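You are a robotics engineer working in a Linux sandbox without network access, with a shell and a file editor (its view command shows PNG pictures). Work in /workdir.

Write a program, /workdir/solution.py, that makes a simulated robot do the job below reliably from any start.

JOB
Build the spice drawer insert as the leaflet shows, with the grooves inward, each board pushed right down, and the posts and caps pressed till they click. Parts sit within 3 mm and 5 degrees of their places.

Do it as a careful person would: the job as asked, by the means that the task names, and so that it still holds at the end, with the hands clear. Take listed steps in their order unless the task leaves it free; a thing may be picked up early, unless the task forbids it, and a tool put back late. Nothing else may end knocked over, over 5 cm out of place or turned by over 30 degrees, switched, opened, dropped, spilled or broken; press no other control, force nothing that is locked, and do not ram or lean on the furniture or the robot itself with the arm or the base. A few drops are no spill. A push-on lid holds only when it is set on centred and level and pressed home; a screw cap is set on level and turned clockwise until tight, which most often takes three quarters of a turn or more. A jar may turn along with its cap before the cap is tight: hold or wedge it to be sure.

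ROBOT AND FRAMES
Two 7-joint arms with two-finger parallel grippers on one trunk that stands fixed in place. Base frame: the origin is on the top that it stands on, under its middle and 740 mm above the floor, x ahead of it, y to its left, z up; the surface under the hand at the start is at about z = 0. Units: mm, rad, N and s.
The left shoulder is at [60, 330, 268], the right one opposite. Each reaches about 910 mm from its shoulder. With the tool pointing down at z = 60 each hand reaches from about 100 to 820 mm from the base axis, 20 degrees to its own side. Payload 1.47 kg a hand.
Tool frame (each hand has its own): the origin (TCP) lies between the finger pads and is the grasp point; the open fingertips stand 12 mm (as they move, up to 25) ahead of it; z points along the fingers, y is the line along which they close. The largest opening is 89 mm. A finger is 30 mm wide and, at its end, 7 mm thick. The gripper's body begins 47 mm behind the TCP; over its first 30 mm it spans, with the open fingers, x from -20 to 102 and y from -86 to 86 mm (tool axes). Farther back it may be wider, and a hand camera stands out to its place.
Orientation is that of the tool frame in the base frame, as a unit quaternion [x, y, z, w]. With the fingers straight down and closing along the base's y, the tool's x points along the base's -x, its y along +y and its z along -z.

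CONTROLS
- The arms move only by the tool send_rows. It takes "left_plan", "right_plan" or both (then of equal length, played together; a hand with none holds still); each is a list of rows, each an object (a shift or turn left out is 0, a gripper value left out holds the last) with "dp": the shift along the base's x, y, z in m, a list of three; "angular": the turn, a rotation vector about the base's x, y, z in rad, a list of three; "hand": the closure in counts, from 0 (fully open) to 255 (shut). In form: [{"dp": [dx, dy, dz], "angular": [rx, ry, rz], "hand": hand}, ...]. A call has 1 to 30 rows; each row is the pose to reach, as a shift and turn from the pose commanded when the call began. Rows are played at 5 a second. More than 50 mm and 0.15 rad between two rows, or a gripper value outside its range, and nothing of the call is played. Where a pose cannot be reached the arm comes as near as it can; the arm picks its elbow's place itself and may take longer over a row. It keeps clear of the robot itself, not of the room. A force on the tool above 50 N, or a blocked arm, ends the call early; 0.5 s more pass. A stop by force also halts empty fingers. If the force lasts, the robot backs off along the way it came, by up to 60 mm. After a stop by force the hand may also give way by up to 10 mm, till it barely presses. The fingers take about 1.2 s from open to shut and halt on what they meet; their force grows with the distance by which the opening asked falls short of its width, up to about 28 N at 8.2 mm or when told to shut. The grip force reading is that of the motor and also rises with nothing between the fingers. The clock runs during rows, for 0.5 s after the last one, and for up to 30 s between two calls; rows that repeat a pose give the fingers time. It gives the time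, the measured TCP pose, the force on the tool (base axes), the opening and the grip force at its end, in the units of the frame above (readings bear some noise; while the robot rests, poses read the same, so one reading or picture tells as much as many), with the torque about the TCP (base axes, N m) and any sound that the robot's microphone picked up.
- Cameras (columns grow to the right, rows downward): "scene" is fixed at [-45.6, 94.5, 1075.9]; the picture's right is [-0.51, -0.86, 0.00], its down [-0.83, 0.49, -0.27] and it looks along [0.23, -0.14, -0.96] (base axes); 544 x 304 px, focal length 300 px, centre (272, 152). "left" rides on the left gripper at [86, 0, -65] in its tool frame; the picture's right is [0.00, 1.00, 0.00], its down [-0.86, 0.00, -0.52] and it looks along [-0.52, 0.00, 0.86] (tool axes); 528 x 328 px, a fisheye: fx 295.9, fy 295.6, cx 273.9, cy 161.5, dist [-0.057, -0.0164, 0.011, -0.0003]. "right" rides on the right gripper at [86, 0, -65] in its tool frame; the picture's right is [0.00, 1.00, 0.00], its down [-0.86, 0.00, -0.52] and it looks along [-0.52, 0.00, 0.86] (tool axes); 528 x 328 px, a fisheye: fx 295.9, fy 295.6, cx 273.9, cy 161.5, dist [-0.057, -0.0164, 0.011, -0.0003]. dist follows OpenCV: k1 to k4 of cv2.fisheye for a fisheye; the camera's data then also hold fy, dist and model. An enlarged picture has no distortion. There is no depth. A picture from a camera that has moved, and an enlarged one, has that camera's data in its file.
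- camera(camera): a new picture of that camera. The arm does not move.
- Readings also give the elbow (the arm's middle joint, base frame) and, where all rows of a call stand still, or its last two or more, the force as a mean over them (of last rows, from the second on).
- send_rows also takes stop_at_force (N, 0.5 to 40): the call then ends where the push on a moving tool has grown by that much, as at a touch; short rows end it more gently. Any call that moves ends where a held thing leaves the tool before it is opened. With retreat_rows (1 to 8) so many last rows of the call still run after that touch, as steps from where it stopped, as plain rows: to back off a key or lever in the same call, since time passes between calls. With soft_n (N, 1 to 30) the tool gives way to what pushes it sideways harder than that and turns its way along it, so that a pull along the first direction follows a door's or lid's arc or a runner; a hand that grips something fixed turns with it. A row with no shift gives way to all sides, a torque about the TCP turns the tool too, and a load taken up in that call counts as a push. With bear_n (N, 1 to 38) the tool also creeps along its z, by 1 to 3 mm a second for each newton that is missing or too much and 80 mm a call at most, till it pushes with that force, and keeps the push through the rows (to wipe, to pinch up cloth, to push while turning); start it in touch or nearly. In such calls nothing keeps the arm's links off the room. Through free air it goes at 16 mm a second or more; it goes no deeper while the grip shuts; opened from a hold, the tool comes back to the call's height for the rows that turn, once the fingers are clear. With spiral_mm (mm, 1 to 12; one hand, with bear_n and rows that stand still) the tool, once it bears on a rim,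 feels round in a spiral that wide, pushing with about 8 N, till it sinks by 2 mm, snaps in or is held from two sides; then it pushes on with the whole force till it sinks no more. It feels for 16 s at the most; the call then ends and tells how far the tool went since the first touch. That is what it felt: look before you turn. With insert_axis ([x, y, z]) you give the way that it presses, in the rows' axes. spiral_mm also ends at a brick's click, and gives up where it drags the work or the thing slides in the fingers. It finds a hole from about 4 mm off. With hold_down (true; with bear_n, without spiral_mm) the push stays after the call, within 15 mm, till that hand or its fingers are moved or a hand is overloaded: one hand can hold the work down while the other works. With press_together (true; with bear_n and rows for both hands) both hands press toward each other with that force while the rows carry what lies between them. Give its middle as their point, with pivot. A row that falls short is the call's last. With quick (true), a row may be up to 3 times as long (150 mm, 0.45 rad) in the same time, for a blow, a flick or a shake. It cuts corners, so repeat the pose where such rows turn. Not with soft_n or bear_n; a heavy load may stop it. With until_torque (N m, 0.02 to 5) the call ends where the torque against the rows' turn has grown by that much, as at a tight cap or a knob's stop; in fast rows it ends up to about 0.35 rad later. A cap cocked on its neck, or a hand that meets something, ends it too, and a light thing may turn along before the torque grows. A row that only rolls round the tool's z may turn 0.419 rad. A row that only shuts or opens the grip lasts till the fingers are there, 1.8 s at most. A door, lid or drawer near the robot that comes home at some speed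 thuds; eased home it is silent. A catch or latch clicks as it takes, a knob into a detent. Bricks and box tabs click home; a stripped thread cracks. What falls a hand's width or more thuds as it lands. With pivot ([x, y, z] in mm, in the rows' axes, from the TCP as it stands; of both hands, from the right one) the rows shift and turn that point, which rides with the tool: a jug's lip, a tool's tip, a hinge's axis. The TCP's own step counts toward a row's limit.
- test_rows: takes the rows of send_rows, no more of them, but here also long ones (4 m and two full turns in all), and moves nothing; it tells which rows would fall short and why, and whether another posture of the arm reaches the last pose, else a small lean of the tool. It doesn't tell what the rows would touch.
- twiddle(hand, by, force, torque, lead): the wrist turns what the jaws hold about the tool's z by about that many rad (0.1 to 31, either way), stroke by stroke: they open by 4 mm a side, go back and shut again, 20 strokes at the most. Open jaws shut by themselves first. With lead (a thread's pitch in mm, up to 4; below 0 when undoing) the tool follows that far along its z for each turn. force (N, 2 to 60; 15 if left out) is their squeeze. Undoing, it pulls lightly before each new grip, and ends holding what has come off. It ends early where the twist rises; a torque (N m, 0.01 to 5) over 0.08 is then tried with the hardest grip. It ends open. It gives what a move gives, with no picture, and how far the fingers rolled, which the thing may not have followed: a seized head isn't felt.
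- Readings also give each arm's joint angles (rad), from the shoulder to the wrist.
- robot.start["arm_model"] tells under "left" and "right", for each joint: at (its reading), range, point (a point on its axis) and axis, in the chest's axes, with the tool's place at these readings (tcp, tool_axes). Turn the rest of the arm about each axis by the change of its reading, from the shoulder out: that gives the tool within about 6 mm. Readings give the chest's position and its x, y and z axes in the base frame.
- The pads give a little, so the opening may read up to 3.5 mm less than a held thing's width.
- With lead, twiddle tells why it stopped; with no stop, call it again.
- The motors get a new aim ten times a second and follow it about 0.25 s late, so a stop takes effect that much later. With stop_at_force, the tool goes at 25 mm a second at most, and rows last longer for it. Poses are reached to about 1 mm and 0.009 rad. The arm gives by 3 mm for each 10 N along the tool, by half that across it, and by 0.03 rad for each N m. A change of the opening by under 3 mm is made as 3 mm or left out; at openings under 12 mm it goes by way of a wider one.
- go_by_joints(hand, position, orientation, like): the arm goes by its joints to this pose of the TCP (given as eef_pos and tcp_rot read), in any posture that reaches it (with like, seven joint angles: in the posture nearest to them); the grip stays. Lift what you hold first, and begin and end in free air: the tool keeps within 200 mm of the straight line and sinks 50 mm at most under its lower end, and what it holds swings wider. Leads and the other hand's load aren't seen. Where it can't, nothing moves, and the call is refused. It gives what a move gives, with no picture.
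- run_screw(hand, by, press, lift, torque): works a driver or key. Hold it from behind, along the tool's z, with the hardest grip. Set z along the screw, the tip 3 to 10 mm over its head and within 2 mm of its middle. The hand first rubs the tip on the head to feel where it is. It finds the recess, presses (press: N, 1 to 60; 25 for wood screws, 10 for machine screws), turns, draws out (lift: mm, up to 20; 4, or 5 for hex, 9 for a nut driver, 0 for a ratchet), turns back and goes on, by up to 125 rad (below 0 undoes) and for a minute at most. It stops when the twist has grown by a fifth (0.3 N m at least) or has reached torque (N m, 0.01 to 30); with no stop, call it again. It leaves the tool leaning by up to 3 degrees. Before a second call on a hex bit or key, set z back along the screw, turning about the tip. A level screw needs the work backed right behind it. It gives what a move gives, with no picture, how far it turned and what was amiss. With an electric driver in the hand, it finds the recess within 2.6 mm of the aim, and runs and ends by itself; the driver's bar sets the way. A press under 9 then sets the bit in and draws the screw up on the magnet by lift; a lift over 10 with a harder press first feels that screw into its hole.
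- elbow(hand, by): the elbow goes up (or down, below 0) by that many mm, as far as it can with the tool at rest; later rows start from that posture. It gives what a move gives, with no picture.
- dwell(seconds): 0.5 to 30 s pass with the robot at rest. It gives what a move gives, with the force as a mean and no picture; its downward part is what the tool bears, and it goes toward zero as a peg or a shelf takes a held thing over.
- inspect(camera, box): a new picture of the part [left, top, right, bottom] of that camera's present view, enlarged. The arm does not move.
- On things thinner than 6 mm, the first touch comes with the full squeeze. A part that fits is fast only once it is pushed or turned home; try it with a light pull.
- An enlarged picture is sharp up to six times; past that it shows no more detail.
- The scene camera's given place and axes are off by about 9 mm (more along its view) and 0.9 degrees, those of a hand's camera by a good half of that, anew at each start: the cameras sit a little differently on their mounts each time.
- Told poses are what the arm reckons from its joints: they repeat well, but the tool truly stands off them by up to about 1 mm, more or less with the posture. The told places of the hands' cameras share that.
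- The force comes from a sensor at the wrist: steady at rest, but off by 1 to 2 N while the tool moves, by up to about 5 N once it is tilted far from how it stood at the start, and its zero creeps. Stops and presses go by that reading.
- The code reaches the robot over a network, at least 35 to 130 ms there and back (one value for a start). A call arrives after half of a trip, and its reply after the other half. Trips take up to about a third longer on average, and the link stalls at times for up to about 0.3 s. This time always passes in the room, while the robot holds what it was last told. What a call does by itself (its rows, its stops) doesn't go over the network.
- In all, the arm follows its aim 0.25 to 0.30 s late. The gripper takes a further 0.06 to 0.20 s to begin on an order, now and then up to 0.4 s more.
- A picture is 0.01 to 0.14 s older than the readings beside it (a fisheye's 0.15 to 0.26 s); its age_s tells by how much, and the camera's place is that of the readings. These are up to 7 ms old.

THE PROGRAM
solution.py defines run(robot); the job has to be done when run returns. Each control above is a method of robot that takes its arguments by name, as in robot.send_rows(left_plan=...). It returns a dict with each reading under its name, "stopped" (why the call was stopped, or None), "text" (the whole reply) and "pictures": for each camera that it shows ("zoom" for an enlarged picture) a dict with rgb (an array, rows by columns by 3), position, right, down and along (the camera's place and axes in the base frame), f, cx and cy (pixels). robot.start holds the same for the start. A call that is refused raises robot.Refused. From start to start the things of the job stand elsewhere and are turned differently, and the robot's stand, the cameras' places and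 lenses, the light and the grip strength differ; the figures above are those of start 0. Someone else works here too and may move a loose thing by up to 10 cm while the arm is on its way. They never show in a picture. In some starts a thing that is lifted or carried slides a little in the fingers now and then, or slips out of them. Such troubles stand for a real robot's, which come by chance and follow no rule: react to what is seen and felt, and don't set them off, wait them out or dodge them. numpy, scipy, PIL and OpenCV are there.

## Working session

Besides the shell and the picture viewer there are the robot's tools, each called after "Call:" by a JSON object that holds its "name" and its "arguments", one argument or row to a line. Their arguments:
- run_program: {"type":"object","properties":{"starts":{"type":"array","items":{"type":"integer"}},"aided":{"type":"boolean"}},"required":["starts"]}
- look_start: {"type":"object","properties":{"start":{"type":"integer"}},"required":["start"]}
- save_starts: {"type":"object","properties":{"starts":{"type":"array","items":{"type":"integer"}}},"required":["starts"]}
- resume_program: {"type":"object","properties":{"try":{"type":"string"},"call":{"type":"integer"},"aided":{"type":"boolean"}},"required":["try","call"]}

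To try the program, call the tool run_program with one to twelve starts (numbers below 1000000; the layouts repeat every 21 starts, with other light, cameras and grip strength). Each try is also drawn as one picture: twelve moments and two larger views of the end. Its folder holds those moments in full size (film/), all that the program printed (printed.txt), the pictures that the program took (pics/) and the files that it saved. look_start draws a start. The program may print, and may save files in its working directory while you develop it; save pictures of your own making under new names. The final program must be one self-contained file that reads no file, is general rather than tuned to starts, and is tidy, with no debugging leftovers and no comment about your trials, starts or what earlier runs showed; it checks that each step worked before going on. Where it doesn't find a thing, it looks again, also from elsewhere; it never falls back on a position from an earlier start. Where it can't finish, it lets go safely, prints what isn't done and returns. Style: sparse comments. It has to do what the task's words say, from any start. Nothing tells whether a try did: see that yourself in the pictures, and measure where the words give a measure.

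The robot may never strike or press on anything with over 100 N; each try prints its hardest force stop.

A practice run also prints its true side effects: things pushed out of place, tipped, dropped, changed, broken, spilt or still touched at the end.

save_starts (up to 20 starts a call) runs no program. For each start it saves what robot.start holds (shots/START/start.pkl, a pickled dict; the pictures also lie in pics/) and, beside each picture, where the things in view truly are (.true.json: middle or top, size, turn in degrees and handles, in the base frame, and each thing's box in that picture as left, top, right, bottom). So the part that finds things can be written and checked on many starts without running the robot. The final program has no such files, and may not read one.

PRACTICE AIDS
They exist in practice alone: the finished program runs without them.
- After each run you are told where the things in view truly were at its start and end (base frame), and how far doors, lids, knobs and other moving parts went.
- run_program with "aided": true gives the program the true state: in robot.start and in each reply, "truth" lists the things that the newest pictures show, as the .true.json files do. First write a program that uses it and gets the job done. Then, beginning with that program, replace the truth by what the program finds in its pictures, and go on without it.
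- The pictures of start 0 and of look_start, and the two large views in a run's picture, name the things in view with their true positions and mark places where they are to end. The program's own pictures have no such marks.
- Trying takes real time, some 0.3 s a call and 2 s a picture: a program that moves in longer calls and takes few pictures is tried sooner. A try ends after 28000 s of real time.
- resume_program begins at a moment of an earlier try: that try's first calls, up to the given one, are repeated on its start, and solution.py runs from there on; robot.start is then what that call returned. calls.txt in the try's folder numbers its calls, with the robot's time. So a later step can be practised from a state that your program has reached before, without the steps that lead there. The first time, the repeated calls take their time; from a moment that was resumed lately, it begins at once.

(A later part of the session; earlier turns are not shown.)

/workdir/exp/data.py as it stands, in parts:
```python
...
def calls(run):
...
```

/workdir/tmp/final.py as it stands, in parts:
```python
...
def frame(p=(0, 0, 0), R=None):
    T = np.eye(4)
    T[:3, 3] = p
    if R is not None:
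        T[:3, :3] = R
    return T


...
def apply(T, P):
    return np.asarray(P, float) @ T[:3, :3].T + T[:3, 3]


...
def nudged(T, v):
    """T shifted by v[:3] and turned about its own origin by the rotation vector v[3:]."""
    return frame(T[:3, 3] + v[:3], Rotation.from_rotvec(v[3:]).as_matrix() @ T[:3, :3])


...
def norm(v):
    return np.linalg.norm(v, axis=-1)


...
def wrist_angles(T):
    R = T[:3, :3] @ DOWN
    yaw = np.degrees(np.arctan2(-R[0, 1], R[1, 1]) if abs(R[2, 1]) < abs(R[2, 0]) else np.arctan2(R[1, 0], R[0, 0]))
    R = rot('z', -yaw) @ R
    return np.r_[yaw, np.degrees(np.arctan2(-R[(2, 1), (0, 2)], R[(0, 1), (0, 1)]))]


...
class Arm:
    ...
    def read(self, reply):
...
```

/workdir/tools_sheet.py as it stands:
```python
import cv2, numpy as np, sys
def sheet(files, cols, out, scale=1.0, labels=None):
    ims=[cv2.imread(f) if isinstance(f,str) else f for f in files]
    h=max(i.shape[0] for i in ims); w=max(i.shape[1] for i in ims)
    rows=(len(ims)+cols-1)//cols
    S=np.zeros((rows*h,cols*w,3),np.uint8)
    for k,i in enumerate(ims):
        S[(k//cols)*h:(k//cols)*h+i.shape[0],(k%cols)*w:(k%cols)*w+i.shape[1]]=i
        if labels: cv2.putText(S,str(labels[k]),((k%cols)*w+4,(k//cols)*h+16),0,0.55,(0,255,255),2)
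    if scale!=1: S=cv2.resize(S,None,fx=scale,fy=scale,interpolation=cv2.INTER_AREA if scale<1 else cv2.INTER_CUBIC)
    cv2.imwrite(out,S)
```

```bash
cd /workdir && cat > tmp/blk.py <<'E'
exec(open('/workdir/exp/data.py').read())
def T_(r,a): return frame(r[a+'_eef_pos'],Rotation.from_quat(r[a+'_tcp_rot']).as_matrix())
for d,n in (('072_start80',219),('062_start59',276),('065_start66',116),('043_start31',1163),('041_start25',621)):
    cs=calls('runs/'+d); c=cs[n]; r=c[2]; a='left' if 'left_plan' in c[1] else 'right'
    p=next(x[2] for x in cs[n-1::-1] if isinstance(x[2],dict) and x[0]!='test_rows')
    T=T_(r,a); S=T_(p,a); row=c[1][a+'_plan'][-1]; G=nudged(S,np.r_[np.array(row['dp'])*1000,row['angular']])
    print(d,a,'rows',len(c[1][a+'_plan']),'\n  from',S[:3,3],wrist_angles(S).round(),p[a+'_joint angles'],'\n  at',T[:3,3],wrist_angles(T).round(),'wrist',apply(T,(0,0,-247)).round(),'elbow',r[a+'_elbow'],r[a+'_joint angles'],'\n  goal',G[:3,3].round(),wrist_angles(G).round(),'wrist',apply(G,(0,0,-247)).round(), 'dt',round(r['t']-p['t'],1))
    print('  ',[l for l in r['text'].split('\n') if not l.startswith(('left_','right_','chest','t:'))])
E
python tmp/blk.py 2>&1 | cut -c1-260; grep -h "would meet" runs/049*/log.txt runs/06[25]*/log.txt runs/072*/log.txt -H | sed -E 's/runs.//; s/.log.txt//; s/out of reach.*\(row/ (row/; s/ +/ /g' | cut -c1-130
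```

```text
072_start80 left rows 14 
  from [290.4 510.9 329.6] [130.   0.  -0.] [-0.291, -0.668, -0.26, 2.311, -0.162, 1.482, -1.351] 
  at [231.8 307.3 186.7] [111.  57.  -0.] wrist [156. 501. 321.] elbow [-197.0, 276.8, 408.0] [-0.356, -1.19, -0.869, 3.091, 0.166, 1.403, -1.88] 
  goal [224. 297.  98.] [110.  60.   0.] wrist [150. 497. 221.] dt 3.4
   ["left joints allow a turn about the tool's z of: [0.873, -2.967]", 'stops so far: 1', "stopped in row 12 (left hand): the arm was blocked (arm near the robot's body); the commanded pose is now the measured one"]
062_start59 left rows 14 
  from [289.1 510.  329.3] [130.  -0.  -0.] [-0.272, -0.675, -0.272, 2.313, -0.171, 1.487, -1.346] 
  at [227.3 298.7 178.9] [111.  50.  -0.] wrist [158. 476. 336.] elbow [-228.8, 295.8, 331.0] [-0.264, -1.457, -0.956, 3.142, -0.068, 1.417, -1.6] 
  goal [224. 292.  99.] [110.  52.  -0.] wrist [157. 475. 251.] dt 4.5
   ["left joints allow a turn about the tool's z of: [0.0, -2.967]", 'stops so far: 1', "stopped in row 12 (left hand): the arm was blocked (arm near the robot's body); the commanded pose is now the measured one"]
065_start66 right rows 12 
  from [ 262.5 -230.8  132.4] [157.  68.  -0.] [-0.391, -0.826, 2.185, 2.751, 2.658, -0.667, -0.529] 
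  at [ 337.7 -188.6  162.8] [170.  60.   0.] wrist [ 127. -152.  287.] elbow [-126.0, -217.0, 471.1] [-0.304, -0.777, 1.74, 2.81, 2.3, -0.377, -0.695] 
  goal [ 463. -218.  216.] [-163.   44.   -0.] wrist [ 299. -268.  393.] dt 2.3
   ["right joints allow a turn about the tool's z of: [4.712, -0.175]", 'stops so far: 1', "stopped in row 7 (right hand): the arm was blocked (arm near the robot's body); the commanded pose is now the measured one"]
043_start31 right rows 14 
  from [ 291.1 -506.9  336.2] [-130.    0.    0.] [-0.264, -0.674, -0.269, 2.293, -0.164, 1.503, -1.344] 
  at [ 144.6 -276.3  117.4] [-135.  -20.    1.] wrist [ 201. -215.  350.] elbow [-191.1, -364.1, 425.1] [0.239, -1.168, 0.518, 3.077, 0.328, 1.522, -0.482] 
  goal [ 138. -269.  100.] [-135.  -20.    0.] wrist [ 197. -209.  332.] dt 3.8
   ["right joints allow a turn about the tool's z of: [0.698, -1.047]", 'stops so far: 1', "stopped in row 14 (right hand): the arm was blocked (arm near the robot's body); the commanded pose is now the measured one"]
041_start25 left rows 14 
  from [290.3 509.2 329.8] [130.  -0.   0.] [-0.119, -0.7, -0.368, 2.304, -0.241, 1.51, -1.262] 
  at [151.5 280.7 119.9] [134. -19.  -0.] wrist [206. 222. 354.] elbow [-181.1, 382.7, 435.0] [0.298, -1.136, 0.391, 3.082, 0.225, 1.485, -0.435] 
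  goal [133. 266.  93.] [135. -20.   0.] wrist [193. 205. 325.] dt 3.8
   ["left joints allow a turn about the tool's z of: [2.094, -1.222]", 'stops so far: 1', "stopped in row 14 (left hand): the arm was blocked (arm near the robot's body); the commanded pose is now the measured one"]
049_start42:213 255s left hand (row 11: the arm would meet the robot's body; short by 9.0 mm and 0.0 rad)
049_start42:348 397s left hand (row 11: the arm would meet the robot's body; short by 9.0 mm and 0.0 rad)
049_start44:2784 3700s left hand (row 5: the arm would meet the robot's body; short by 7.0 mm and 0.0 rad)
049_start44:2798 3723s right hand (row 4: the arm would meet the robot's body; short by 4.0 mm and 0.0 rad)
049_start46:416 456s right hand (row 7: the arm would meet the other arm; short by 12.0 mm and 0.0 rad)
049_start48:420 515s right hand (row 9: the arm would meet the other arm; short by 5.0 mm and 0.0 rad)
062_start78:294 376s left hand (row 11: the arm would meet the robot's body; short by 35.0 mm and 0.0 rad)
065_start20:370 437s left hand (row 2: the arm would meet the other arm; short by 10.0 mm and 0.0 rad)
072_start41:410 481s left hand (row 5: the arm would meet the other arm; short by 4.0 mm and 0.0 rad)
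072_start41:416 483s left hand (row 1: the arm would meet the other arm; short by 13.0 mm and 0.0 rad)
072_start77:89 127s right hand (row 7: the arm would meet the robot's body; short by 17.0 mm and 0.052 rad)
072_start77:354 463s left hand (row 2: the arm would meet the other arm; short by 13.0 mm and 0.0 rad)
072_start83:365 423s left hand (row 2: the arm would meet the other arm; short by 13.0 mm and 0.0 rad)
072_start84:255 310s right hand (row 15: the arm would meet the other arm; short by 9.0 mm and 0.0 rad)
072_start84:466 536s right hand (row 10: the arm would meet the other arm; short by 12.0 mm and 0.0 rad)
```

```bash
cd /workdir && cat > tmp/fold.py <<'E'
exec(open('/workdir/exp/data.py').read())
def T_(r,a): return frame(r[a+'_eef_pos'],Rotation.from_quat(r[a+'_tcp_rot']).as_matrix())
rows=[]
for d in sorted(glob.glob('runs/049*')+glob.glob('runs/06[25]*')+glob.glob('runs/072*')):
    cs=calls(d); sh={a:np.add(cs[0][2]['chest position'],cs[0][2]['arm_model'][a]['point'][0]) for a in ('left','right')}
    for n,c in enumerate(cs):
        if c[0]=='send_rows' and isinstance(c[2],dict):
            r=c[2]; a='left' if 'left_plan' in c[1] else 'right'; T=T_(r,a); W=apply(T,(0,0,-247)); o=sh['left' if a=='right' else 'right']
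            rows.append((d[5:],n,a,T,np.array(r[a+'_joint angles']),W-sh[a],W-o,np.array(r[a+'_elbow']),r['stopped'] or '',next((l for l in r['text'].split('\n') if 'out of reach' in l),'')))
pickle.dump(rows,open('tmp/poses.pkl','wb'))
E
python tmp/fold.py; cat > tmp/fold2.py <<'E'
exec(open('/workdir/exp/data.py').read())
rows=pickle.load(open('tmp/poses.pkl','rb')); print(len(rows))
import itertools
print('most folded, by episode')
for key,g in itertools.groupby([x for x in rows if x[4][3]>2.93],key=lambda x:(x[0],x[1]//40)):
    x=max(g,key=lambda x:x[4][3]); print(x[0],x[1],x[2],x[3][:3,3].round(),wrist_angles(x[3]).round(),'q4',x[4][3],'r',norm(x[5]).round(),'rxy',norm(x[5][:2]).round(),'BLOCKED'*('blocked' in x[8]),x[9][-75:-30])
print('nearest to the other column')
for key,g in itertools.groupby([x for x in rows if norm(x[6][:2])<235],key=lambda x:(x[0],x[1]//40)):
    g=list(g); x=min(g,key=lambda x:norm(x[6][:2])); print(x[0],x[1],x[2],x[3][:3,3].round(),wrist_angles(x[3]).round(),'rxy',norm(x[6][:2]).round(),'dz',x[6][2].round(),'MEET'*any('meet' in y[9] for y in g))
E
python tmp/fold2.py | cut -c1-150
```

```text
33277
most folded, by episode
049_start42 72 right [ 321. -150.  139.] [-100.   35.    0.] q4 2.955 r 250.0 rxy 239.0  
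049_start42 193 right [ 230. -326.   62.] [177. -15.  -0.] q4 3.039 r 236.0 rxy 234.0  
049_start42 305 right [ 324. -279.   73.] [147.   0.  -0.] q4 2.937 r 273.0 rxy 268.0  
049_start42 392 left [ 58. 182.  31.] [ 14. -30.  -0.] q4 3.115 r 217.0 rxy 216.0  
049_start42 409 right [ 306. -207.  116.] [-153.   10.    0.] q4 3.0 r 251.0 rxy 234.0  
049_start42 509 right [ 232. -192.   69.] [-93.   0.   0.] q4 3.091 r 224.0 rxy 219.0  
049_start42 521 right [ 234. -190.   92.] [-135.    0.    0.] q4 3.044 r 233.0 rxy 222.0  
049_start42 580 right [ 288. -380.   57.] [180.  -0.  -0.] q4 3.067 r 236.0 rxy 233.0  
049_start42 628 right [ 287. -415.   57.] [180.   0.   0.] q4 3.039 r 244.0 rxy 241.0  
049_start42 665 right [ 332. -332.   69.] [177.   0.  -0.] q4 2.932 r 274.0 rxy 270.0  
049_start42 778 right [ 276. -485.   52.] [-180.    0.    0.] q4 2.964 r 267.0 rxy 265.0  
049_start42 891 right [ 276. -450.   52.] [-180.   -0.   -0.] q4 3.025 r 249.0 rxy 247.0  
049_start42 931 right [ 324. -262.   63.] [177.   0.   0.] q4 2.932 r 274.0 rxy 271.0  
049_start42 997 right [ 226. -326.   94.] [177. -14.  -0.] q4 3.023 r 235.0 rxy 226.0  
049_start42 1000 right [ 226. -326.   94.] [177. -14.  -0.] q4 3.018 r 237.0 rxy 227.0  
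049_start43 198 right [ 302. -328.   62.] [-171.    0.    0.] q4 3.028 r 245.0 rxy 242.0  
049_start43 200 right [ 298. -328.  128.] [-171.    0.    0.] q4 2.951 r 261.0 rxy 237.0  
049_start43 379 right [ 280. -195.   69.] [-81.   0.   1.] q4 2.972 r 260.0 rxy 256.0  
049_start43 900 right [ 302. -328.   92.] [175.   1.   0.] q4 3.018 r 248.0 rxy 237.0  
049_start44 71 right [ 270. -122.  140.] [-100.   35.   -0.] q4 3.081 r 212.0 rxy 198.0  
049_start44 85 right [ 278. -170.   24.] [-150.    0.    0.] q4 2.937 r 270.0 rxy 270.0  
049_start44 367 right [ 317. -188.  132.] [-97.  60.  -0.] q4 2.939 r 240.0 rxy 239.0  
049_start44 630 right [ 225. -155.   69.] [-97.   0.   0.] q4 3.033 r 244.0 rxy 239.0  
049_start44 694 right [ 287. -380.   57.] [180.   0.   0.] q4 3.067 r 234.0 rxy 231.0  
049_start44 746 right [ 286. -416.   57.] [-180.   -0.   -0.] q4 3.03 r 245.0 rxy 242.0  
049_start44 785 right [ 316. -302.   69.] [173.   0.  -0.] q4 2.983 r 260.0 rxy 256.0  
049_start44 890 right [ 275. -485.   52.] [-180.   -0.    0.] q4 2.964 r 266.0 rxy 265.0  
049_start44 987 right [ 275. -450.   52.] [-180.   -0.   -0.] q4 3.026 r 248.0 rxy 246.0  
049_start44 1014 right [ 305. -234.  119.] [173.   4.   0.] q4 2.943 r 266.0 rxy 248.0  
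049_start44 1045 right [ 309. -307.  121.] [158.   0.  -0.] q4 2.932 r 269.0 rxy 249.0  
049_start44 1952 left [242. 157. 214.] [166.  45.   0.] q4 3.161 r 178.0 rxy 131.0  
049_start44 1981 left [214. 148. 204.] [170.  50.   0.] q4 3.121 r 180.0 rxy 153.0  
049_start44 2132 right [ 278. -297.  204.] [-108.   50.    0.] q4 2.978 r 237.0 rxy 218.0  
049_start44 2526 right [ 359. -140.  203.] [-106.   50.   -0.] q4 2.946 r 264.0 rxy 247.0  
049_start44 2798 right [ 44. -52.  72.] [135. -20.   0.] q4 3.004 r 227.0 rxy 224.0  4 (row 4: the arm would meet the robot's body
049_start45 78 right [ 270. -142.  141.] [-100.   35.   -0.] q4 3.082 r 206.0 rxy 191.0  
049_start45 92 right [ 274. -186.   25.] [-150.    0.    0.] q4 2.971 r 256.0 rxy 256.0  
049_start45 326 right [ 270. -198.  116.] [-143.   10.    0.] q4 3.087 r 226.0 rxy 206.0  
049_start45 383 right [ 293. -231.   74.] [157.   0.   0.] q4 2.974 r 259.0 rxy 253.0  
049_start45 438 right [ 194. -197.  125.] [-83. -12.   0.] q4 2.986 r 245.0 rxy 224.0  
049_start45 463 right [ 187. -202.   94.] [-135.   -9.    0.] q4 3.04 r 232.0 rxy 221.0  
049_start45 523 right [ 287. -379.   57.] [180.   0.  -0.] q4 3.067 r 234.0 rxy 231.0  
049_start45 570 right [ 287. -414.   57.] [180.  -0.   0.] q4 3.03 r 245.0 rxy 243.0  
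049_start45 613 right [ 318. -316.   69.] [-173.    0.    0.] q4 2.976 r 262.0 rxy 258.0  
049_start45 660 right [ 257. -188.   64.] [-83.   0.   0.] q4 3.035 r 245.0 rxy 241.0  
049_start45 720 right [ 274. -484.   52.] [-180.    0.    0.] q4 2.967 r 265.0 rxy 263.0  
049_start45 836 right [ 274. -449.   53.] [-180.    0.   -0.] q4 3.03 r 247.0 rxy 245.0  
049_start45 860 right [ 289. -251.  120.] [-173.    4.    0.] q4 3.011 r 246.0 rxy 225.0  
049_start45 888 right [ 297. -250.   87.] [-165.    0.   -0.] q4 2.986 r 257.0 rxy 248.0  
049_start45 1056 right [ 359. -359.  122.] [140.  15.  -0.] q4 2.962 r 267.0 rxy 250.0  
049_start46 77 right [ 283. -120.  142.] [-100.   35.    0.] q4 3.04 r 223.0 rxy 210.0  
049_start46 121 left [308. 268.  74.] [-82. -30.  -0.] q4 2.969 r 240.0 rxy 239.0  
049_start46 267 right [ 316. -159.   83.] [-92.  30.   0.] q4 2.988 r 256.0 rxy 255.0  
049_start46 394 left [155. 280.  93.] [150. -20.  -0.] q4 3.098 r 201.0 rxy 193.0  
049_start46 400 left [137. 198.  86.] [150. -20.  -0.] q4 2.948 r 235.0 rxy 230.0  
049_start46 639 right [ 222. -158.   71.] [-92.   0.   0.] q4 3.04 r 240.0 rxy 235.0  
049_start46 640 right [ 222. -159.   71.] [-92.   0.   0.] q4 3.04 r 240.0 rxy 235.0  
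049_start46 707 right [ 287. -379.   59.] [-180.    0.    0.] q4 3.07 r 235.0 rxy 232.0  
049_start46 753 right [ 288. -415.   59.] [180.   0.  -0.] q4 3.033 r 245.0 rxy 242.0  
049_start46 796 right [ 314. -296.   92.] [-165.   -0.   -0.] q4 2.957 r 266.0 rxy 256.0  
049_start46 803 right [ 314. -296.   91.] [-165.    0.    0.] q4 2.962 r 264.0 rxy 255.0  
049_start46 1011 right [ 274. -485.   55.] [-180.    0.    0.] q4 2.969 r 265.0 rxy 263.0  
049_start46 1106 right [ 276. -450.   54.] [180.  -0.   0.] q4 3.023 r 249.0 rxy 247.0  
049_start46 1162 right [ 308. -330.  118.] [176.  -0.  -0.] q4 2.943 r 266.0 rxy 248.0  
049_start46 1220 right [ 218. -294.  100.] [-166.  -14.    0.] q4 3.018 r 235.0 rxy 224.0  
049_start47 77 right [ 303. -122.  139.] [-100.   35.   -0.] q4 2.976 r 242.0 rxy 230.0  
049_start47 172 right [ 287. -179.  116.] [-158.   10.    0.] q4 2.995 r 249.0 rxy 232.0  
049_start47 544 right [ 286. -176.  115.] [-158.   10.    0.] q4 3.007 r 249.0 rxy 232.0  
049_start47 638 right [ 216. -156.   69.] [-98.   0.   0.] q4 3.047 r 237.0 rxy 232.0  
049_start47 643 right [ 215. -157.   69.] [-98.   0.   0.] q4 3.054 r 236.0 rxy 231.0  
049_start47 734 right [ 287. -379.   57.] [180.  -0.   0.] q4 3.068 r 235.0 rxy 232.0  
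049_start47 782 right [ 288. -414.   57.] [180.  -0.   0.] q4 3.035 r 246.0 rxy 243.0  
049_start47 826 right [ 291. -301.   91.] [-180.    0.    0.] q4 3.028 r 242.0 rxy 232.0  
049_start47 967 right [ 276. -484.   52.] [180.   0.  -0.] q4 2.965 r 267.0 rxy 265.0  
049_start47 1086 right [ 276. -449.   52.] [180.  -0.  -0.] q4 3.018 r 251.0 rxy 249.0  
049_start47 1151 right [ 308. -367.  109.] [165.   0.  -0.] q4 2.944 r 265.0 rxy 250.0  
049_start48 72 right [ 290. -141.  139.] [-100.   35.    0.] q4 3.049 r 223.0 rxy 211.0  
049_start48 308 right [ 211. -314.   61.] [176. -14.  -0.] q4 3.093 r 215.0 rxy 213.0  
049_start48 343 right [ 288. -196.  115.] [-154.   10.    0.] q4 3.04 r 240.0 rxy 223.0  
049_start48 552 right [ 303. -267.   74.] [-124.   -0.    0.] q4 2.991 r 256.0 rxy 251.0  
049_start48 638 right [ 214. -181.   91.] [-135.    0.   -0.] q4 3.072 r 225.0 rxy 213.0  
049_start48 640 right [ 214. -181.   91.] [-135.    0.    0.] q4 3.077 r 223.0 rxy 212.0  
049_start48 844 right [ 316. -322.   69.] [176.   1.   0.] q4 2.997 r 256.0 rxy 251.0  
049_start48 895 right [ 278. -185.   64.] [-93.   0.   0.] q4 2.964 r 264.0 rxy 261.0  
049_start48 978 right [280. -44. 214.] [-128.   45.    0.] q4 3.108 r 222.0 rxy 186.0  
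049_start48 1209 right [ 375. -509.  249.] [154.  38.  -0.] q4 2.939 r 275.0 rxy 211.0  
049_start49 78 right [ 269. -144.  137.] [-100.   35.    0.] q4 3.1 r 202.0 rxy 189.0  
049_start49 114 left [299. 308. 105.] [-150.   10.   -0.] q4 3.096 r 220.0 rxy 206.0  
049_start49 184 left [206. 324.  31.] [-126.  -30.    0.] q4 3.023 r 238.0 rxy 237.0  
049_start49 309 right [ 212. -146.   73.] [176.   0.  -0.] q4 3.037 r 243.0 rxy 238.0  
049_start49 358 right [ 290. -145.  108.] [-170.   11.   -0.] q4 2.953 r 267.0 rxy 254.0  
049_start49 386 right [ 210. -147.   73.] [-155.    0.   -0.] q4 3.042 r 241.0 rxy 236.0  
049_start49 459 right [ 290. -249.   69.] [175.   0.  -0.] q4 2.997 r 247.0 rxy 242.0  
049_start49 956 right [ 309. -380.   57.] [180.   0.   0.] q4 3.0 r 255.0 rxy 253.0  
049_start49 997 right [ 162. -122.  126.] [-98.   4.  -0.] q4 3.005 r 240.0 rxy 216.0  
049_start49 1035 right [ 159. -114.  127.] [-98.   4.  -0.] q4 2.986 r 245.0 rxy 222.0  
049_start49 1069 right [ 158. -114.  125.] [-98.   4.  -0.] q4 2.991 r 244.0 rxy 221.0  
049_start49 1107 right [ 159. -114.  126.] [-98.   4.  -0.] q4 2.99 r 244.0 rxy 221.0  
049_start49 1139 right [ 162. -122.  125.] [-98.   5.  -0.] q4 3.014 r 237.0 rxy 214.0  
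049_start49 1192 right [ 159. -114.  125.] [-98.   4.  -1.] q4 3.002 r 243.0 rxy 220.0  
049_start49 1227 right [ 159. -114.  122.] [-98.   5.  -1.] q4 3.007 r 241.0 rxy 219.0  
049_start49 1305 right [ 287. -415.   58.] [180.   0.   0.] q4 3.035 r 244.0 rxy 242.0  
049_start49 1386 right [ 292. -191.   64.] [175.   0.  -0.] q4 2.937 r 272.0 rxy 269.0  
049_start49 1446 right [ 274. -484.   52.] [-180.    0.    0.] q4 2.964 r 265.0 rxy 263.0  
049_start49 1517 right [ 227. -160.  120.] [-95.   4.   0.] q4 3.011 r 246.0 rxy 226.0  
049_start49 1530 right [ 229. -152.   64.] [-95.   0.   0.] q4 3.028 r 247.0 rxy 243.0  
049_start49 1624 right [ 179. -568.   27.] [90.  0.  0.] q4 2.96 r 266.0 rxy 266.0  
049_start49 1726 right [ 310. -350.  105.] [-150.   -0.   -0.] q4 2.951 r 265.0 rxy 251.0  
049_start50 72 right [ 246. -142.  139.] [-100.   35.    0.] q4 3.163 r 182.0 rxy 167.0  
049_start50 88 right [ 251. -188.   24.] [-150.   -0.   -0.] q4 3.049 r 238.0 rxy 238.0  
049_start50 232 right [ 247. -162.  116.] [-153.   10.    0.] q4 3.042 r 231.0 rxy 212.0  
049_start50 631 right [ 264. -235.   74.] [-152.   -0.   -0.] q4 3.072 r 231.0 rxy 225.0  
049_start50 658 left [298. 240. 104.] [-170.   10.   -0.] q4 3.044 r 233.0 rxy 219.0  
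049_start50 799 right [ 175. -108.  128.] [88. -3. -0.] q4 2.955 r 261.0 rxy 239.0  
049_start50 815 right [ 175. -107.   68.] [88. -0. -0.] q4 2.998 r 254.0 rxy 250.0  
049_start50 876 right [ 287. -381.   57.] [180.   0.  -0.] q4 3.025 r 234.0 rxy 232.0  
049_start50 954 right [ 298. -287.   69.] [178.  -0.  -0.] q4 3.009 r 247.0 rxy 242.0  
049_start50 992 right [ 236. -155.  119.] [-92.   3.   0.] q4 2.967 r 259.0 rxy 239.0  
049_start50 1002 right [ 237. -149.   64.] [-92.   0.  -0.] q4 2.993 r 257.0 rxy 253.0  
049_start50 1067 right [ 274. -485.   52.] [-180.   -0.   -0.] q4 2.939 r 267.0 rxy 265.0  
049_start50 1199 right [ 265. -218.   64.] [178.   0.  -0.] q4 3.063 r 236.0 rxy 232.0  
049_start50 1200 right [ 265. -218.   64.] [178.   0.  -0.] q4 3.065 r 236.0 rxy 232.0  
049_start50 1268 right [ 170. -283.   99.] [-152.  -30.    0.] q4 2.957 r 245.0 rxy 241.0  
049_start51 72 right [ 310. -138.  139.] [-100.   35.    0.] q4 2.979 r 242.0 rxy 231.0  
049_start51 88 left [244. 264. 104.] [-170.   10.    0.] q4 3.164 r 179.0 rxy 160.0  
049_start51 217 right [ 259. -345.   63.] [105. -15.  -0.] q4 3.044 r 230.0 rxy 227.0  
049_start51 387 left [138. 245.  50.] [135. -20.   0.] q4 3.15 r 200.0 rxy 200.0  
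049_start51 403 left [122. 185.  31.] [ 46. -22.  -0.] q4 3.143 r 211.0 rxy 211.0  
049_start51 512 right [ 220. -214.   68.] [-75. -15.   0.] q4 3.068 r 231.0 rxy 227.0  
049_start51 585 right [ 310. -380.   56.] [180.   0.  -0.] q4 2.997 r 257.0 rxy 254.0  
049_start51 632 right [ 287. -415.   56.] [180.  -0.   0.] q4 3.035 r 245.0 rxy 243.0  
049_start51 717 right [ 282. -200.   64.] [-75.  -0.   0.] q4 2.981 r 260.0 rxy 256.0  
049_start51 777 right [ 275. -485.   52.] [180.   0.   0.] q4 2.965 r 266.0 rxy 264.0  
049_start51 873 right [ 274. -450.   52.] [-180.    0.   -0.] q4 3.025 r 248.0 rxy 246.0  
049_start51 978 right [ 255. -347.   97.] [-165.  -14.    0.] q4 2.934 r 262.0 rxy 253.0  
049_start57 72 right [ 240. -145.  139.] [-100.   35.    0.] q4 3.161 r 178.0 rxy 162.0  
049_start57 82 right [ 298. -205.  120.] [-100.   35.    0.] q4 3.091 r 220.0 rxy 214.0  
049_start57 155 left [284. 273. 104.] [170.  10.   0.] q4 3.161 r 204.0 rxy 188.0  
049_start57 160 left [284. 273. 104.] [170.  10.   0.] q4 3.161 r 204.0 rxy 188.0  
049_start57 214 right [ 177. -306.   58.] [173. -30.   0.] q4 3.004 r 240.0 rxy 240.0  
049_start57 278 right [ 271. -264.   74.] [-127.   -0.   -0.] q4 3.082 r 228.0 rxy 222.0  
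049_start57 280 right [ 271. -263.  104.] [-127.   -0.   -0.] q4 3.04 r 237.0 rxy 222.0  
049_start57 334 left [ 88. 227.  93.] [105. -20.  -0.] q4 3.101 r 200.0 rxy 191.0  
049_start57 386 right [ 280. -208.   96.] [174.   0.   0.] q4 2.96 r 264.0 rxy 253.0  
049_start57 479 right [ 183. -180.   93.] [-135.   -9.   -0.] q4 3.007 r 244.0 rxy 234.0  
049_start57 480 right [ 182. -180.   94.] [-135.  -10.   -0.] q4 2.997 r 246.0 rxy 236.0  
049_start57 540 right [ 288. -380.   57.] [-180.    0.    0.] q4 3.054 r 235.0 rxy 232.0  
049_start57 586 right [ 311. -414.   57.] [-180.    0.    0.] q4 2.955 r 266.0 rxy 264.0  
049_start57 626 right [ 303. -321.   68.] [173.   0.  -0.] q4 3.028 r 246.0 rxy 242.0  
049_start57 674 right [ 252. -180.   64.] [-96.   0.   0.] q4 3.026 r 247.0 rxy 243.0  
049_start57 688 right [ 252. -180.   86.] [-135.    0.    0.] q4 3.009 r 251.0 rxy 242.0  
049_start57 750 right [ 275. -485.   52.] [180.  -0.  -0.] q4 2.962 r 267.0 rxy 265.0  
049_start57 787 right [ 283. -184.   63.] [174.   0.  -0.] q4 2.944 r 268.0 rxy 265.0  
049_start57 876 right [ 276. -250.   64.] [173.  -0.   0.] q4 3.061 r 235.0 rxy 231.0  
049_start57 881 right [ 276. -250.   64.] [173.   0.  -0.] q4 3.065 r 234.0 rxy 230.0  
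049_start57 951 right [ 176. -306.   98.] [-171.  -30.   -0.] q4 2.958 r 245.0 rxy 241.0  
049_start57 1004 right [ 312. -362.  112.] [-152.   -0.   -0.] q4 2.932 r 270.0 rxy 255.0  
049_start58 72 right [ 286. -155.  140.] [-100.   35.   -0.] q4 3.074 r 218.0 rxy 204.0  
049_start58 87 right [ 294. -201.   24.] [-150.    0.    0.] q4 2.955 r 267.0 rxy 267.0  
049_start58 151 right [ 165. -240.   62.] [-96. -30.   0.] q4 3.009 r 241.0 rxy 241.0  
049_start58 465 right [ 301. -261.   69.] [175.   0.  -0.] q4 2.981 r 254.0 rxy 250.0  
049_start58 538 right [ 312. -380.   57.] [180.   0.   0.] q4 2.985 r 259.0 rxy 257.0  
049_start58 585 right [ 289. -416.   57.] [180.  -0.  -0.] q4 3.026 r 248.0 rxy 245.0  
049_start58 774 right [ 277. -486.   52.] [180.  -0.  -0.] q4 2.948 r 270.0 rxy 268.0  
049_start58 875 right [ 242. -161.   64.] [-94.   0.   0.] q4 3.014 r 252.0 rxy 248.0  
049_start58 900 right [ 277. -451.   52.] [180.  -0.  -0.] q4 3.011 r 251.0 rxy 249.0  
049_start58 1091 right [ 309. -323.  103.] [155.  -0.   0.] q4 2.96 r 263.0 rxy 250.0  
062_start52 71 right [ 275. -118.  140.] [-100.   35.   -0.] q4 3.058 r 217.0 rxy 204.0  
062_start52 220 left [298. 238. 103.] [-170.   10.    0.] q4 3.068 r 233.0 rxy 219.0  
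< truncated lines 172-576 >
... -385.   92.] [-125.    0.   -0.] q4 2.941 r 270.0 rxy 261.0  
072_start81 72 right [ 284. -140.  139.] [-100.   35.   -0.] q4 3.063 r 219.0 rxy 207.0  
072_start81 245 left [217. 263.  30.] [162. -22.  -0.] q4 2.951 r 264.0 rxy 264.0  
072_start81 301 left [309. 303.  98.] [120.  60.  -0.] q4 3.089 r 217.0 rxy 212.0  
072_start81 392 right [ 229. -176.   68.] [-102.    0.    0.] q4 3.065 r 232.0 rxy 227.0  
072_start81 450 right [ 287. -381.   57.] [180.   0.   0.] q4 3.07 r 235.0 rxy 233.0  
072_start81 501 right [ 287. -416.   56.] [180.   0.  -0.] q4 3.037 r 245.0 rxy 242.0  
072_start81 543 right [ 307. -329.   69.] [169.   0.   0.] q4 3.012 r 251.0 rxy 247.0  
072_start81 590 right [ 291. -188.   64.] [-102.    0.    0.] q4 2.937 r 273.0 rxy 269.0  
072_start81 649 right [ 275. -486.   52.] [180.   0.  -0.] q4 2.964 r 267.0 rxy 265.0  
072_start81 744 right [ 274. -451.   52.] [180.  -0.  -0.] q4 3.025 r 249.0 rxy 247.0  
072_start81 792 right [ 148. -583.   27.] [90.  0. -0.] q4 2.967 r 266.0 rxy 266.0  
072_start82 72 right [ 312. -130.  140.] [-100.   35.    0.] q4 2.965 r 247.0 rxy 235.0  
072_start82 119 right [ 163. -226.   60.] [-106.  -30.    0.] q4 2.934 r 263.0 rxy 263.0  
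072_start82 375 right [ 315. -178.   73.] [-167.   15.   -0.] q4 3.028 r 241.0 rxy 237.0  
072_start82 451 right [ 294. -269.   69.] [164.   0.  -0.] q4 3.004 r 245.0 rxy 241.0  
072_start82 542 right [ 192. -131.   69.] [-106.    0.    0.] q4 3.011 r 242.0 rxy 237.0  
072_start82 778 right [ 253. -160.   70.] [-106.    0.    0.] q4 2.981 r 260.0 rxy 256.0  
072_start83 72 right [ 298. -140.  141.] [-100.   35.   -0.] q4 3.016 r 232.0 rxy 219.0  
072_start83 198 left [166. 267. 101.] [-170.  -30.    0.] q4 2.962 r 236.0 rxy 231.0  
072_start83 316 left [ 66. 203.  93.] [-20.  45.   0.] q4 2.934 r 254.0 rxy 254.0  
072_start83 326 left [ 66. 202.  54.] [-22.  45.   0.] q4 2.941 r 259.0 rxy 256.0  
072_start83 380 right [ 308. -271.   74.] [153.   0.  -0.] q4 2.976 r 260.0 rxy 254.0  
072_start83 433 right [ 207. -197.  124.] [-87. -12.   0.] q4 2.958 r 254.0 rxy 234.0  
072_start83 445 right [ 207. -193.   69.] [-87. -15.   0.] q4 3.004 r 248.0 rxy 245.0  
072_start83 505 right [ 287. -380.   57.] [180.   0.   0.] q4 3.07 r 235.0 rxy 232.0  
072_start83 552 right [ 286. -415.   57.] [180.   0.   0.] q4 3.039 r 243.0 rxy 240.0  
072_start83 593 right [ 321. -323.   68.] [-176.    1.   -0.] q4 2.979 r 262.0 rxy 258.0  
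072_start83 637 right [ 271. -192.   64.] [-87.  -0.  -0.] q4 2.998 r 255.0 rxy 252.0  
072_start83 642 right [ 270. -192.   64.] [-87.   0.   0.] q4 3.005 r 253.0 rxy 249.0  
072_start83 703 right [ 274. -486.   51.] [180.  -0.   0.] q4 2.965 r 266.0 rxy 264.0  
072_start83 803 right [ 274. -450.   52.] [180.   0.   0.] q4 3.035 r 245.0 rxy 243.0  
072_start83 840 right [ 304. -257.   64.] [-176.    0.   -0.] q4 2.985 r 256.0 rxy 253.0  
072_start84 72 right [ 321. -150.  140.] [-100.   35.   -0.] q4 2.955 r 251.0 rxy 239.0  
072_start84 341 right [ 229. -326.   63.] [177. -15.   0.] q4 3.046 r 234.0 rxy 231.0  
072_start84 361 left [ 81. 185.  99.] [10. 52. -0.] q4 2.964 r 242.0 rxy 241.0  
072_start84 426 right [ 332. -133.  136.] [-93.  60.  -0.] q4 2.986 r 261.0 rxy 261.0  
072_start84 653 left [ 57. 183.  31.] [ 14. -30.  -0.] q4 3.115 r 217.0 rxy 216.0  
072_start84 797 right [ 233. -193.  138.] [-93.   0.  -0.] q4 2.972 r 250.0 rxy 221.0  
072_start84 821 right [ 233. -192.   74.] [-93.   0.   0.] q4 3.081 r 226.0 rxy 220.0  
072_start84 897 right [ 287. -380.   57.] [180.  -0.   0.] q4 3.061 r 236.0 rxy 233.0  
072_start84 942 right [ 288. -415.   57.] [-180.    0.    0.] q4 3.035 r 245.0 rxy 242.0  
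072_start84 1243 right [ 275. -486.   52.] [-180.    0.   -0.] q4 2.964 r 267.0 rxy 266.0  
072_start84 1339 right [ 275. -451.   52.] [180.  -0.  -0.] q4 3.026 r 249.0 rxy 247.0  
072_start84 1391 right [ 307. -357.  116.] [175.  -0.  -0.] q4 2.946 r 266.0 rxy 249.0  
072_start84 1438 right [ 227. -328.  101.] [178. -15.  -0.] q4 2.998 r 241.0 rxy 231.0  
072_start84 1445 right [ 226. -327.   98.] [178. -14.  -0.] q4 3.014 r 237.0 rxy 227.0  
072_start85 467 right [ 280. -197.   69.] [-80.  -0.   0.] q4 2.969 r 262.0 rxy 258.0  
072_start85 943 right [ 303. -330.   94.] [175.   1.   0.] q4 3.009 r 250.0 rxy 239.0  
nearest to the other column
049_start42 150 left [ 309. -236.   62.] [147.  68.  -0.] rxy 225.0 dz -114.0 
049_start42 247 right [190. 274.  70.] [-173.   -0.    0.] rxy 141.0 dz 49.0 
049_start42 280 left [ 307. -271.   62.] [147.  68.   0.] rxy 191.0 dz -113.0 
049_start42 399 left [ 328. -197.   86.] [ 27. -30.   0.] rxy 175.0 dz 33.0 
049_start42 400 left [ 327. -197.   43.] [ 27. -30.   0.] rxy 174.0 dz -11.0 
049_start44 104 right [200. 193. 132.] [-90.  -0.  -0.] rxy 195.0 dz 111.0 
049_start44 352 right [388. 277. 102.] [  0. -30.  -0.] rxy 212.0 dz 48.0 
049_start44 530 left [ 307. -173.   42.] [ 22. -30.   0.] rxy 173.0 dz -12.0 
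049_start44 2782 left [ 43. -52.  86.] [135. -20.  -0.] rxy 221.0 dz 49.0 MEET
049_start45 176 right [319. 315.  32.] [ 30. -30.   0.] rxy 169.0 dz -23.0 
049_start45 302 right [ 92. 195. 100.] [120. -15.  -0.] rxy 200.0 dz 71.0 
049_start45 357 left [ 275. -141.   42.] [ 37. -22.   0.] rxy 193.0 dz 2.0 
049_start45 364 left [ 277. -226.   62.] [157.  68.  -0.] rxy 193.0 dz -113.0 
049_start46 257 right [ 16. 158.  69.] [ 2. 30.  0.] rxy 185.0 dz 15.0 
049_start46 287 left [ 300. -160.   42.] [ -3. -30.   0.] rxy 211.0 dz -11.0 
049_start46 459 right [140. 164. 102.] [-105.   -0.   -0.] rxy 184.0 dz 81.0 
049_start46 517 right [143. 167.  21.] [-173.    0.    0.] rxy 181.0 dz 0.0 
049_start46 554 left [309. -93.  67.] [ 58. -45.   0.] rxy 181.0 dz -26.0 
049_start46 955 right [333. 261.  54.] [-180.   15.   -0.] rxy 220.0 dz 25.0 
049_start47 159 right [199. 259.  69.] [-64.  -0.   0.] rxy 156.0 dz 48.0 
049_start47 160 right [197. 260.  27.] [-64.  -0.   0.] rxy 153.0 dz 6.0 
049_start47 340 left [ 194. -285.  117.] [82. 15. -0.] rxy 178.0 dz 87.0 
049_start47 361 left [ 197. -284.   61.] [82. 16. -1.] rxy 184.0 dz 31.0 
049_start47 404 left [ 308. -103.  105.] [ 61. -32.  -0.] rxy 216.0 dz 47.0 
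049_start48 333 right [153. 180.  57.] [-18.   0.  -0.] rxy 177.0 dz 36.0 
049_start48 418 right [209. 283.  97.] [-130.    0.    0.] rxy 156.0 dz 76.0 MEET
049_start48 519 left [ 301. -189.   83.] [ 26. -22.  -0.] rxy 186.0 dz 44.0 
049_start48 520 left [ 301. -189.   41.] [ 26. -22.  -0.] rxy 186.0 dz 1.0 
049_start49 249 right [332. 252.  61.] [ 14. -22.   0.] rxy 208.0 dz 22.0 
049_start49 343 right [  6. 148.  84.] [180. -30.   0.] rxy 194.0 dz 31.0 
049_start49 780 right [219. 261.  66.] [-152.    2.   -1.] rxy 171.0 dz 44.0 
049_start49 804 right [240. 273. 100.] [-151.    0.   -0.] rxy 188.0 dz 79.0 
049_start49 1236 right [211. 280.  57.] [-152.    2.    0.] rxy 154.0 dz 36.0 
049_start49 1240 right [211. 279.  56.] [-152.    2.   -0.] rxy 156.0 dz 35.0 
049_start50 102 right [199. 190. 103.] [-90.  -0.  -0.] rxy 198.0 dz 82.0 
049_start50 190 right [216. 268.  96.] [-180.   -0.    0.] rxy 168.0 dz 75.0 
049_start50 325 left [225. -83.  68.] [ 87. -45.  -0.] rxy 172.0 dz -26.0 
049_start50 399 left [ 211. -220.   73.] [ 98. -30.  -0.] rxy 169.0 dz 18.0 
049_start50 400 left [ 211. -220.  162.] [ 98. -30.  -0.] rxy 169.0 dz 107.0 
049_start50 457 left [ 211. -222.  101.] [ 98. -30.   0.] rxy 170.0 dz 48.0 
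049_start50 580 left [ 265. -235.   37.] [27.  0. -0.] rxy 226.0 dz 16.0 
049_start50 689 left [270. -84. 111.] [ 88. -45.  -0.] rxy 215.0 dz 17.0 
049_start51 231 right [ 75. 126.  30.] [-105.  -14.    0.] rxy 149.0 dz 1.0 
049_start51 254 left [ 293. -194.  115.] [-165.   10.   -0.] rxy 228.0 dz 91.0 
049_start57 48 left [ 235. -122.  198.] [180.  17.   0.] rxy 232.0 dz 166.0 
049_start57 226 right [119. 127.  68.] [-134.    0.   -0.] rxy 212.0 dz 47.0 
049_start57 253 left [ 270. -187.   72.] [ 23. -22.   0.] rxy 164.0 dz 33.0 
049_start58 132 right [374. 192. 104.] [ -0. -30.   0.] rxy 235.0 dz 49.0 
049_start58 297 right [ 71. 185. 101.] [-40.  25.  -0.] rxy 230.0 dz 57.0 
062_start52 143 right [134. 206. 102.] [-160.  -30.    0.] rxy 207.0 dz 47.0 
062_start52 178 left [ 301. -134.  139.] [ 56. -38.  -0.] rxy 171.0 dz 66.0 
062_start54 295 right [175. 250. 102.] [-140.  -30.    0.] rxy 211.0 dz 47.0 
062_start55 301 left [ 292. -133.   63.] [179.  60.  -0.] rxy 202.0 dz -83.0 
062_start56 148 right [384. 300. 102.] [ 10. -30.  -0.] rxy 209.0 dz 48.0 
062_start56 214 right [122. 170.  57.] [140.   0.  -0.] rxy 171.0 dz 36.0 
062_start59 311 right [232. 273.  69.] [-68.   0.  -0.] rxy 182.0 dz 48.0 
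062_start59 588 left [ 196. -195.  162.] [94. -0.  0.] rxy 193.0 dz 140.0 
062_start59 619 left [ 198. -193.   68.] [94.  0. -0.] rxy 193.0 dz 47.0 
062_start60 226 left [ 203. -305.   66.] [78. 15.  0.] rxy 179.0 dz 37.0 
062_start60 256 left [ 304. -191.   61.] [168.  68.  -0.] rxy 187.0 dz -115.0 
062_start61 92 right [306. 190. 103.] [ -0. -30.  -0.] rxy 185.0 dz 49.0 
062_start61 295 right [135. 209.  62.] [179. -22.  -0.] rxy 209.0 dz 22.0 
062_start70 660 right [331. 251.  72.] [ 14. -22.  -0.] rxy 207.0 dz 33.0 
062_start70 737 right [  5. 150.  92.] [-0. 15. -0.] rxy 180.0 dz 63.0 
062_start71 48 left [ 240. -126.  198.] [-180.   18.    0.] rxy 231.0 dz 166.0 
062_start71 117 right [199. 190.  62.] [-90.  -0.   0.] rxy 197.0 dz 41.0 
062_start71 155 right [217. 272.  97.] [-180.    0.   -0.] rxy 168.0 dz 76.0 
062_start71 187 left [ 259. -195.   41.] [ 28. -22.  -0.] rxy 149.0 dz 2.0 
062_start71 239 right [310. 243.  73.] [  9. -22.   0.] rxy 188.0 dz 34.0 
062_start71 240 right [310. 243.  31.] [  9. -22.   0.] rxy 188.0 dz -8.0 
062_start71 341 left [ 256. -194.   83.] [ 28. -22.  -0.] rxy 146.0 dz 44.0 
062_start71 514 left [ 176. -189.  140.] [87. -3.  0.] rxy 175.0 dz 119.0 
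062_start71 524 left [ 176. -190.  122.] [87. -3.  0.] rxy 173.0 dz 101.0 
062_start78 48 left [ 240. -121.  197.] [-180.   17.    0.] rxy 235.0 dz 165.0 
062_start78 237 left [ 271. -199.   84.] [ 27. -22.  -0.] rxy 156.0 dz 45.0 
062_start78 240 left [ 271. -200.   72.] [ 27. -22.  -0.] rxy 156.0 dz 33.0 
062_start78 783 right [337. 262. 156.] [180.  15.   0.] rxy 223.0 dz 127.0 
062_start79 325 right [ 69. 184. 101.] [-40.  25.  -0.] rxy 230.0 dz 57.0 
065_start20 207 right [164. 268. 102.] [-171.  -30.    0.] rxy 230.0 dz 48.0 
065_start20 353 left [ 293. -195.  103.] [ 33. -22.   0.] rxy 177.0 dz 64.0 
065_start20 361 left [ 291. -264.  107.] [154.  68.  -0.] rxy 170.0 dz -70.0 MEET
065_start63 142 left [ 309. -236.   62.] [147.  68.  -0.] rxy 225.0 dz -113.0 
065_start63 230 right [187. 271.  97.] [-170.    0.   -0.] rxy 140.0 dz 76.0 
065_start63 268 left [ 306. -271.   62.] [147.  68.  -0.] rxy 191.0 dz -113.0 
065_start63 377 left [ 325. -197.   88.] [ 27. -30.   0.] rxy 173.0 dz 33.0 
065_start64 382 left [ 340. -204.   43.] [ -8. -30.  -0.] rxy 214.0 dz -11.0 
065_start65 105 right [198. 190. 133.] [-180.   -0.    0.] rxy 196.0 dz 112.0 
065_start65 185 left [ 200. -294.   63.] [81. -0. -0.] rxy 143.0 dz 42.0 
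065_start65 209 left [ 296. -172.   62.] [171.  68.  -0.] rxy 195.0 dz -114.0 
065_start66 100 right [320. 315.  31.] [ 29. -22.  -0.] rxy 188.0 dz -8.0 
065_start66 238 right [209. 289. 105.] [160.  10.  -0.] rxy 112.0 dz 80.0 
065_start66 261 left [ 264. -231.  107.] [157.  68.   0.] rxy 187.0 dz -68.0 
065_start66 319 right [ 93. 193.  60.] [122. -15.  -0.] rxy 203.0 dz 30.0 
065_start66 345 left [ 264. -196.   73.] [ 37. -22.  -0.] rxy 152.0 dz 34.0 
065_start67 276 right [ 17. 157.  94.] [-0. 30. -0.] rxy 190.0 dz 41.0 
065_start67 313 left [ 279. -174.   72.] [ 25. -22.   0.] rxy 179.0 dz 34.0 
065_start67 320 left [ 267. -240.  132.] [145.  68.  -0.] rxy 221.0 dz -44.0 
065_start67 399 right [190. 318.  88.] [167.  -0.  -0.] rxy 132.0 dz 68.0 
065_start67 405 right [189. 319.  61.] [167.  -0.  -0.] rxy 131.0 dz 40.0 
065_start68 197 left [ 296. -252.  144.] [142.  15.   0.] rxy 220.0 dz 115.0 
065_start68 213 left [ 196. -287.   76.] [82. 15. -0.] rxy 178.0 dz 47.0 
065_start68 246 right [199. 260.  98.] [120.  -0.  -0.] rxy 155.0 dz 77.0 
065_start68 281 left [ 281. -241.  132.] [142.  68.  -0.] rxy 233.0 dz -43.0 
065_start69 188 left [ 276. -227.   62.] [145.  60.   0.] rxy 229.0 dz -83.0 
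065_start69 256 right [155. 180.  27.] [-18.  -0.   0.] rxy 177.0 dz 6.0 
065_start69 356 right [209. 284.  98.] [-130.   -0.   -0.] rxy 156.0 dz 77.0 
065_start69 361 right [209. 284.  97.] [-130.   -0.   -0.] rxy 156.0 dz 76.0 
065_start72 313 right [137. 247.  92.] [140. -15.   0.] rxy 178.0 dz 63.0 
065_start72 320 right [140. 248.  22.] [136. -15.  -0.] rxy 179.0 dz -7.0 
065_start73 140 right [136. 208. 101.] [-160.  -30.   -0.] rxy 209.0 dz 46.0 
065_start73 209 left [ 206. -298.   76.] [87. -0.  0.] rxy 149.0 dz 55.0 
065_start73 263 left [ 302. -134.  141.] [ 57. -38.  -0.] rxy 173.0 dz 67.0 
065_start75 285 right [175. 250. 102.] [-140.  -30.   -0.] rxy 211.0 dz 48.0 
072_start21 150 left [ 312. -236.  106.] [147.  68.  -0.] rxy 228.0 dz -71.0 
072_start21 247 right [191. 272.  69.] [-172.    0.    0.] rxy 142.0 dz 47.0 
072_start39 263 left [ 306. -191.  131.] [168.  68.   0.] rxy 187.0 dz -44.0 
072_start40 91 right [304. 192. 132.] [ -0. -30.  -0.] rxy 183.0 dz 78.0 
072_start40 198 right [135. 209. 101.] [-180.  -22.   -0.] rxy 207.0 dz 62.0 
072_start40 203 right [135. 209. 101.] [-180.  -22.   -0.] rxy 207.0 dz 62.0 
072_start41 399 left [ 291. -194.   85.] [ 34. -22.  -0.] rxy 175.0 dz 45.0 
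072_start41 408 left [ 291. -263.   64.] [153.  68.   0.] rxy 172.0 dz -112.0 MEET
072_start76 202 left [ 291. -132.  106.] [179.  60.   0.] rxy 201.0 dz -38.0 
072_start77 151 right [385. 299. 101.] [ 10. -30.   0.] rxy 211.0 dz 47.0 
072_start77 207 right [122. 169.  69.] [140.   0.  -0.] rxy 173.0 dz 48.0 
072_start77 343 left [ 309. -232.  106.] [163.  68.   0.] rxy 169.0 dz -70.0 MEET
072_start80 254 right [234. 272.  69.] [-68.  -0.  -0.] rxy 182.0 dz 48.0 
072_start81 252 left [ 304. -192.   62.] [168.  68.   0.] rxy 188.0 dz -113.0 
072_start82 86 right [303. 190. 131.] [ -0. -30.  -0.] rxy 183.0 dz 77.0 
072_start82 202 right [134. 208. 101.] [-180.  -22.   -0.] rxy 207.0 dz 62.0 
072_start83 209 right [164. 268. 100.] [-172.  -30.    0.] rxy 230.0 dz 46.0 
072_start83 356 left [ 290. -264.  106.] [154.  68.  -0.] rxy 169.0 dz -69.0 
072_start83 365 left [ 290. -262.  145.] [154.  68.   0.] rxy 171.0 dz -30.0 MEET
072_start84 221 right [189. 273.  27.] [-173.    0.    0.] rxy 140.0 dz 6.0 
072_start84 298 left [ 308. -271.   62.] [147.  68.  -0.] rxy 191.0 dz -114.0 
072_start84 466 right [ 78. 188. 166.] [15. 52. -0.] rxy 226.0 dz 50.0 MEET
072_start84 659 left [ 327. -197.   88.] [ 27. -30.   0.] rxy 174.0 dz 34.0 
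072_start84 727 left [ 311. -210.  116.] [-150.   10.   -0.] rxy 235.0 dz 91.0 
072_start85 376 left [ 364. -189.   73.] [ 40. -30.  -0.] rxy 217.0 dz 19.0 
```

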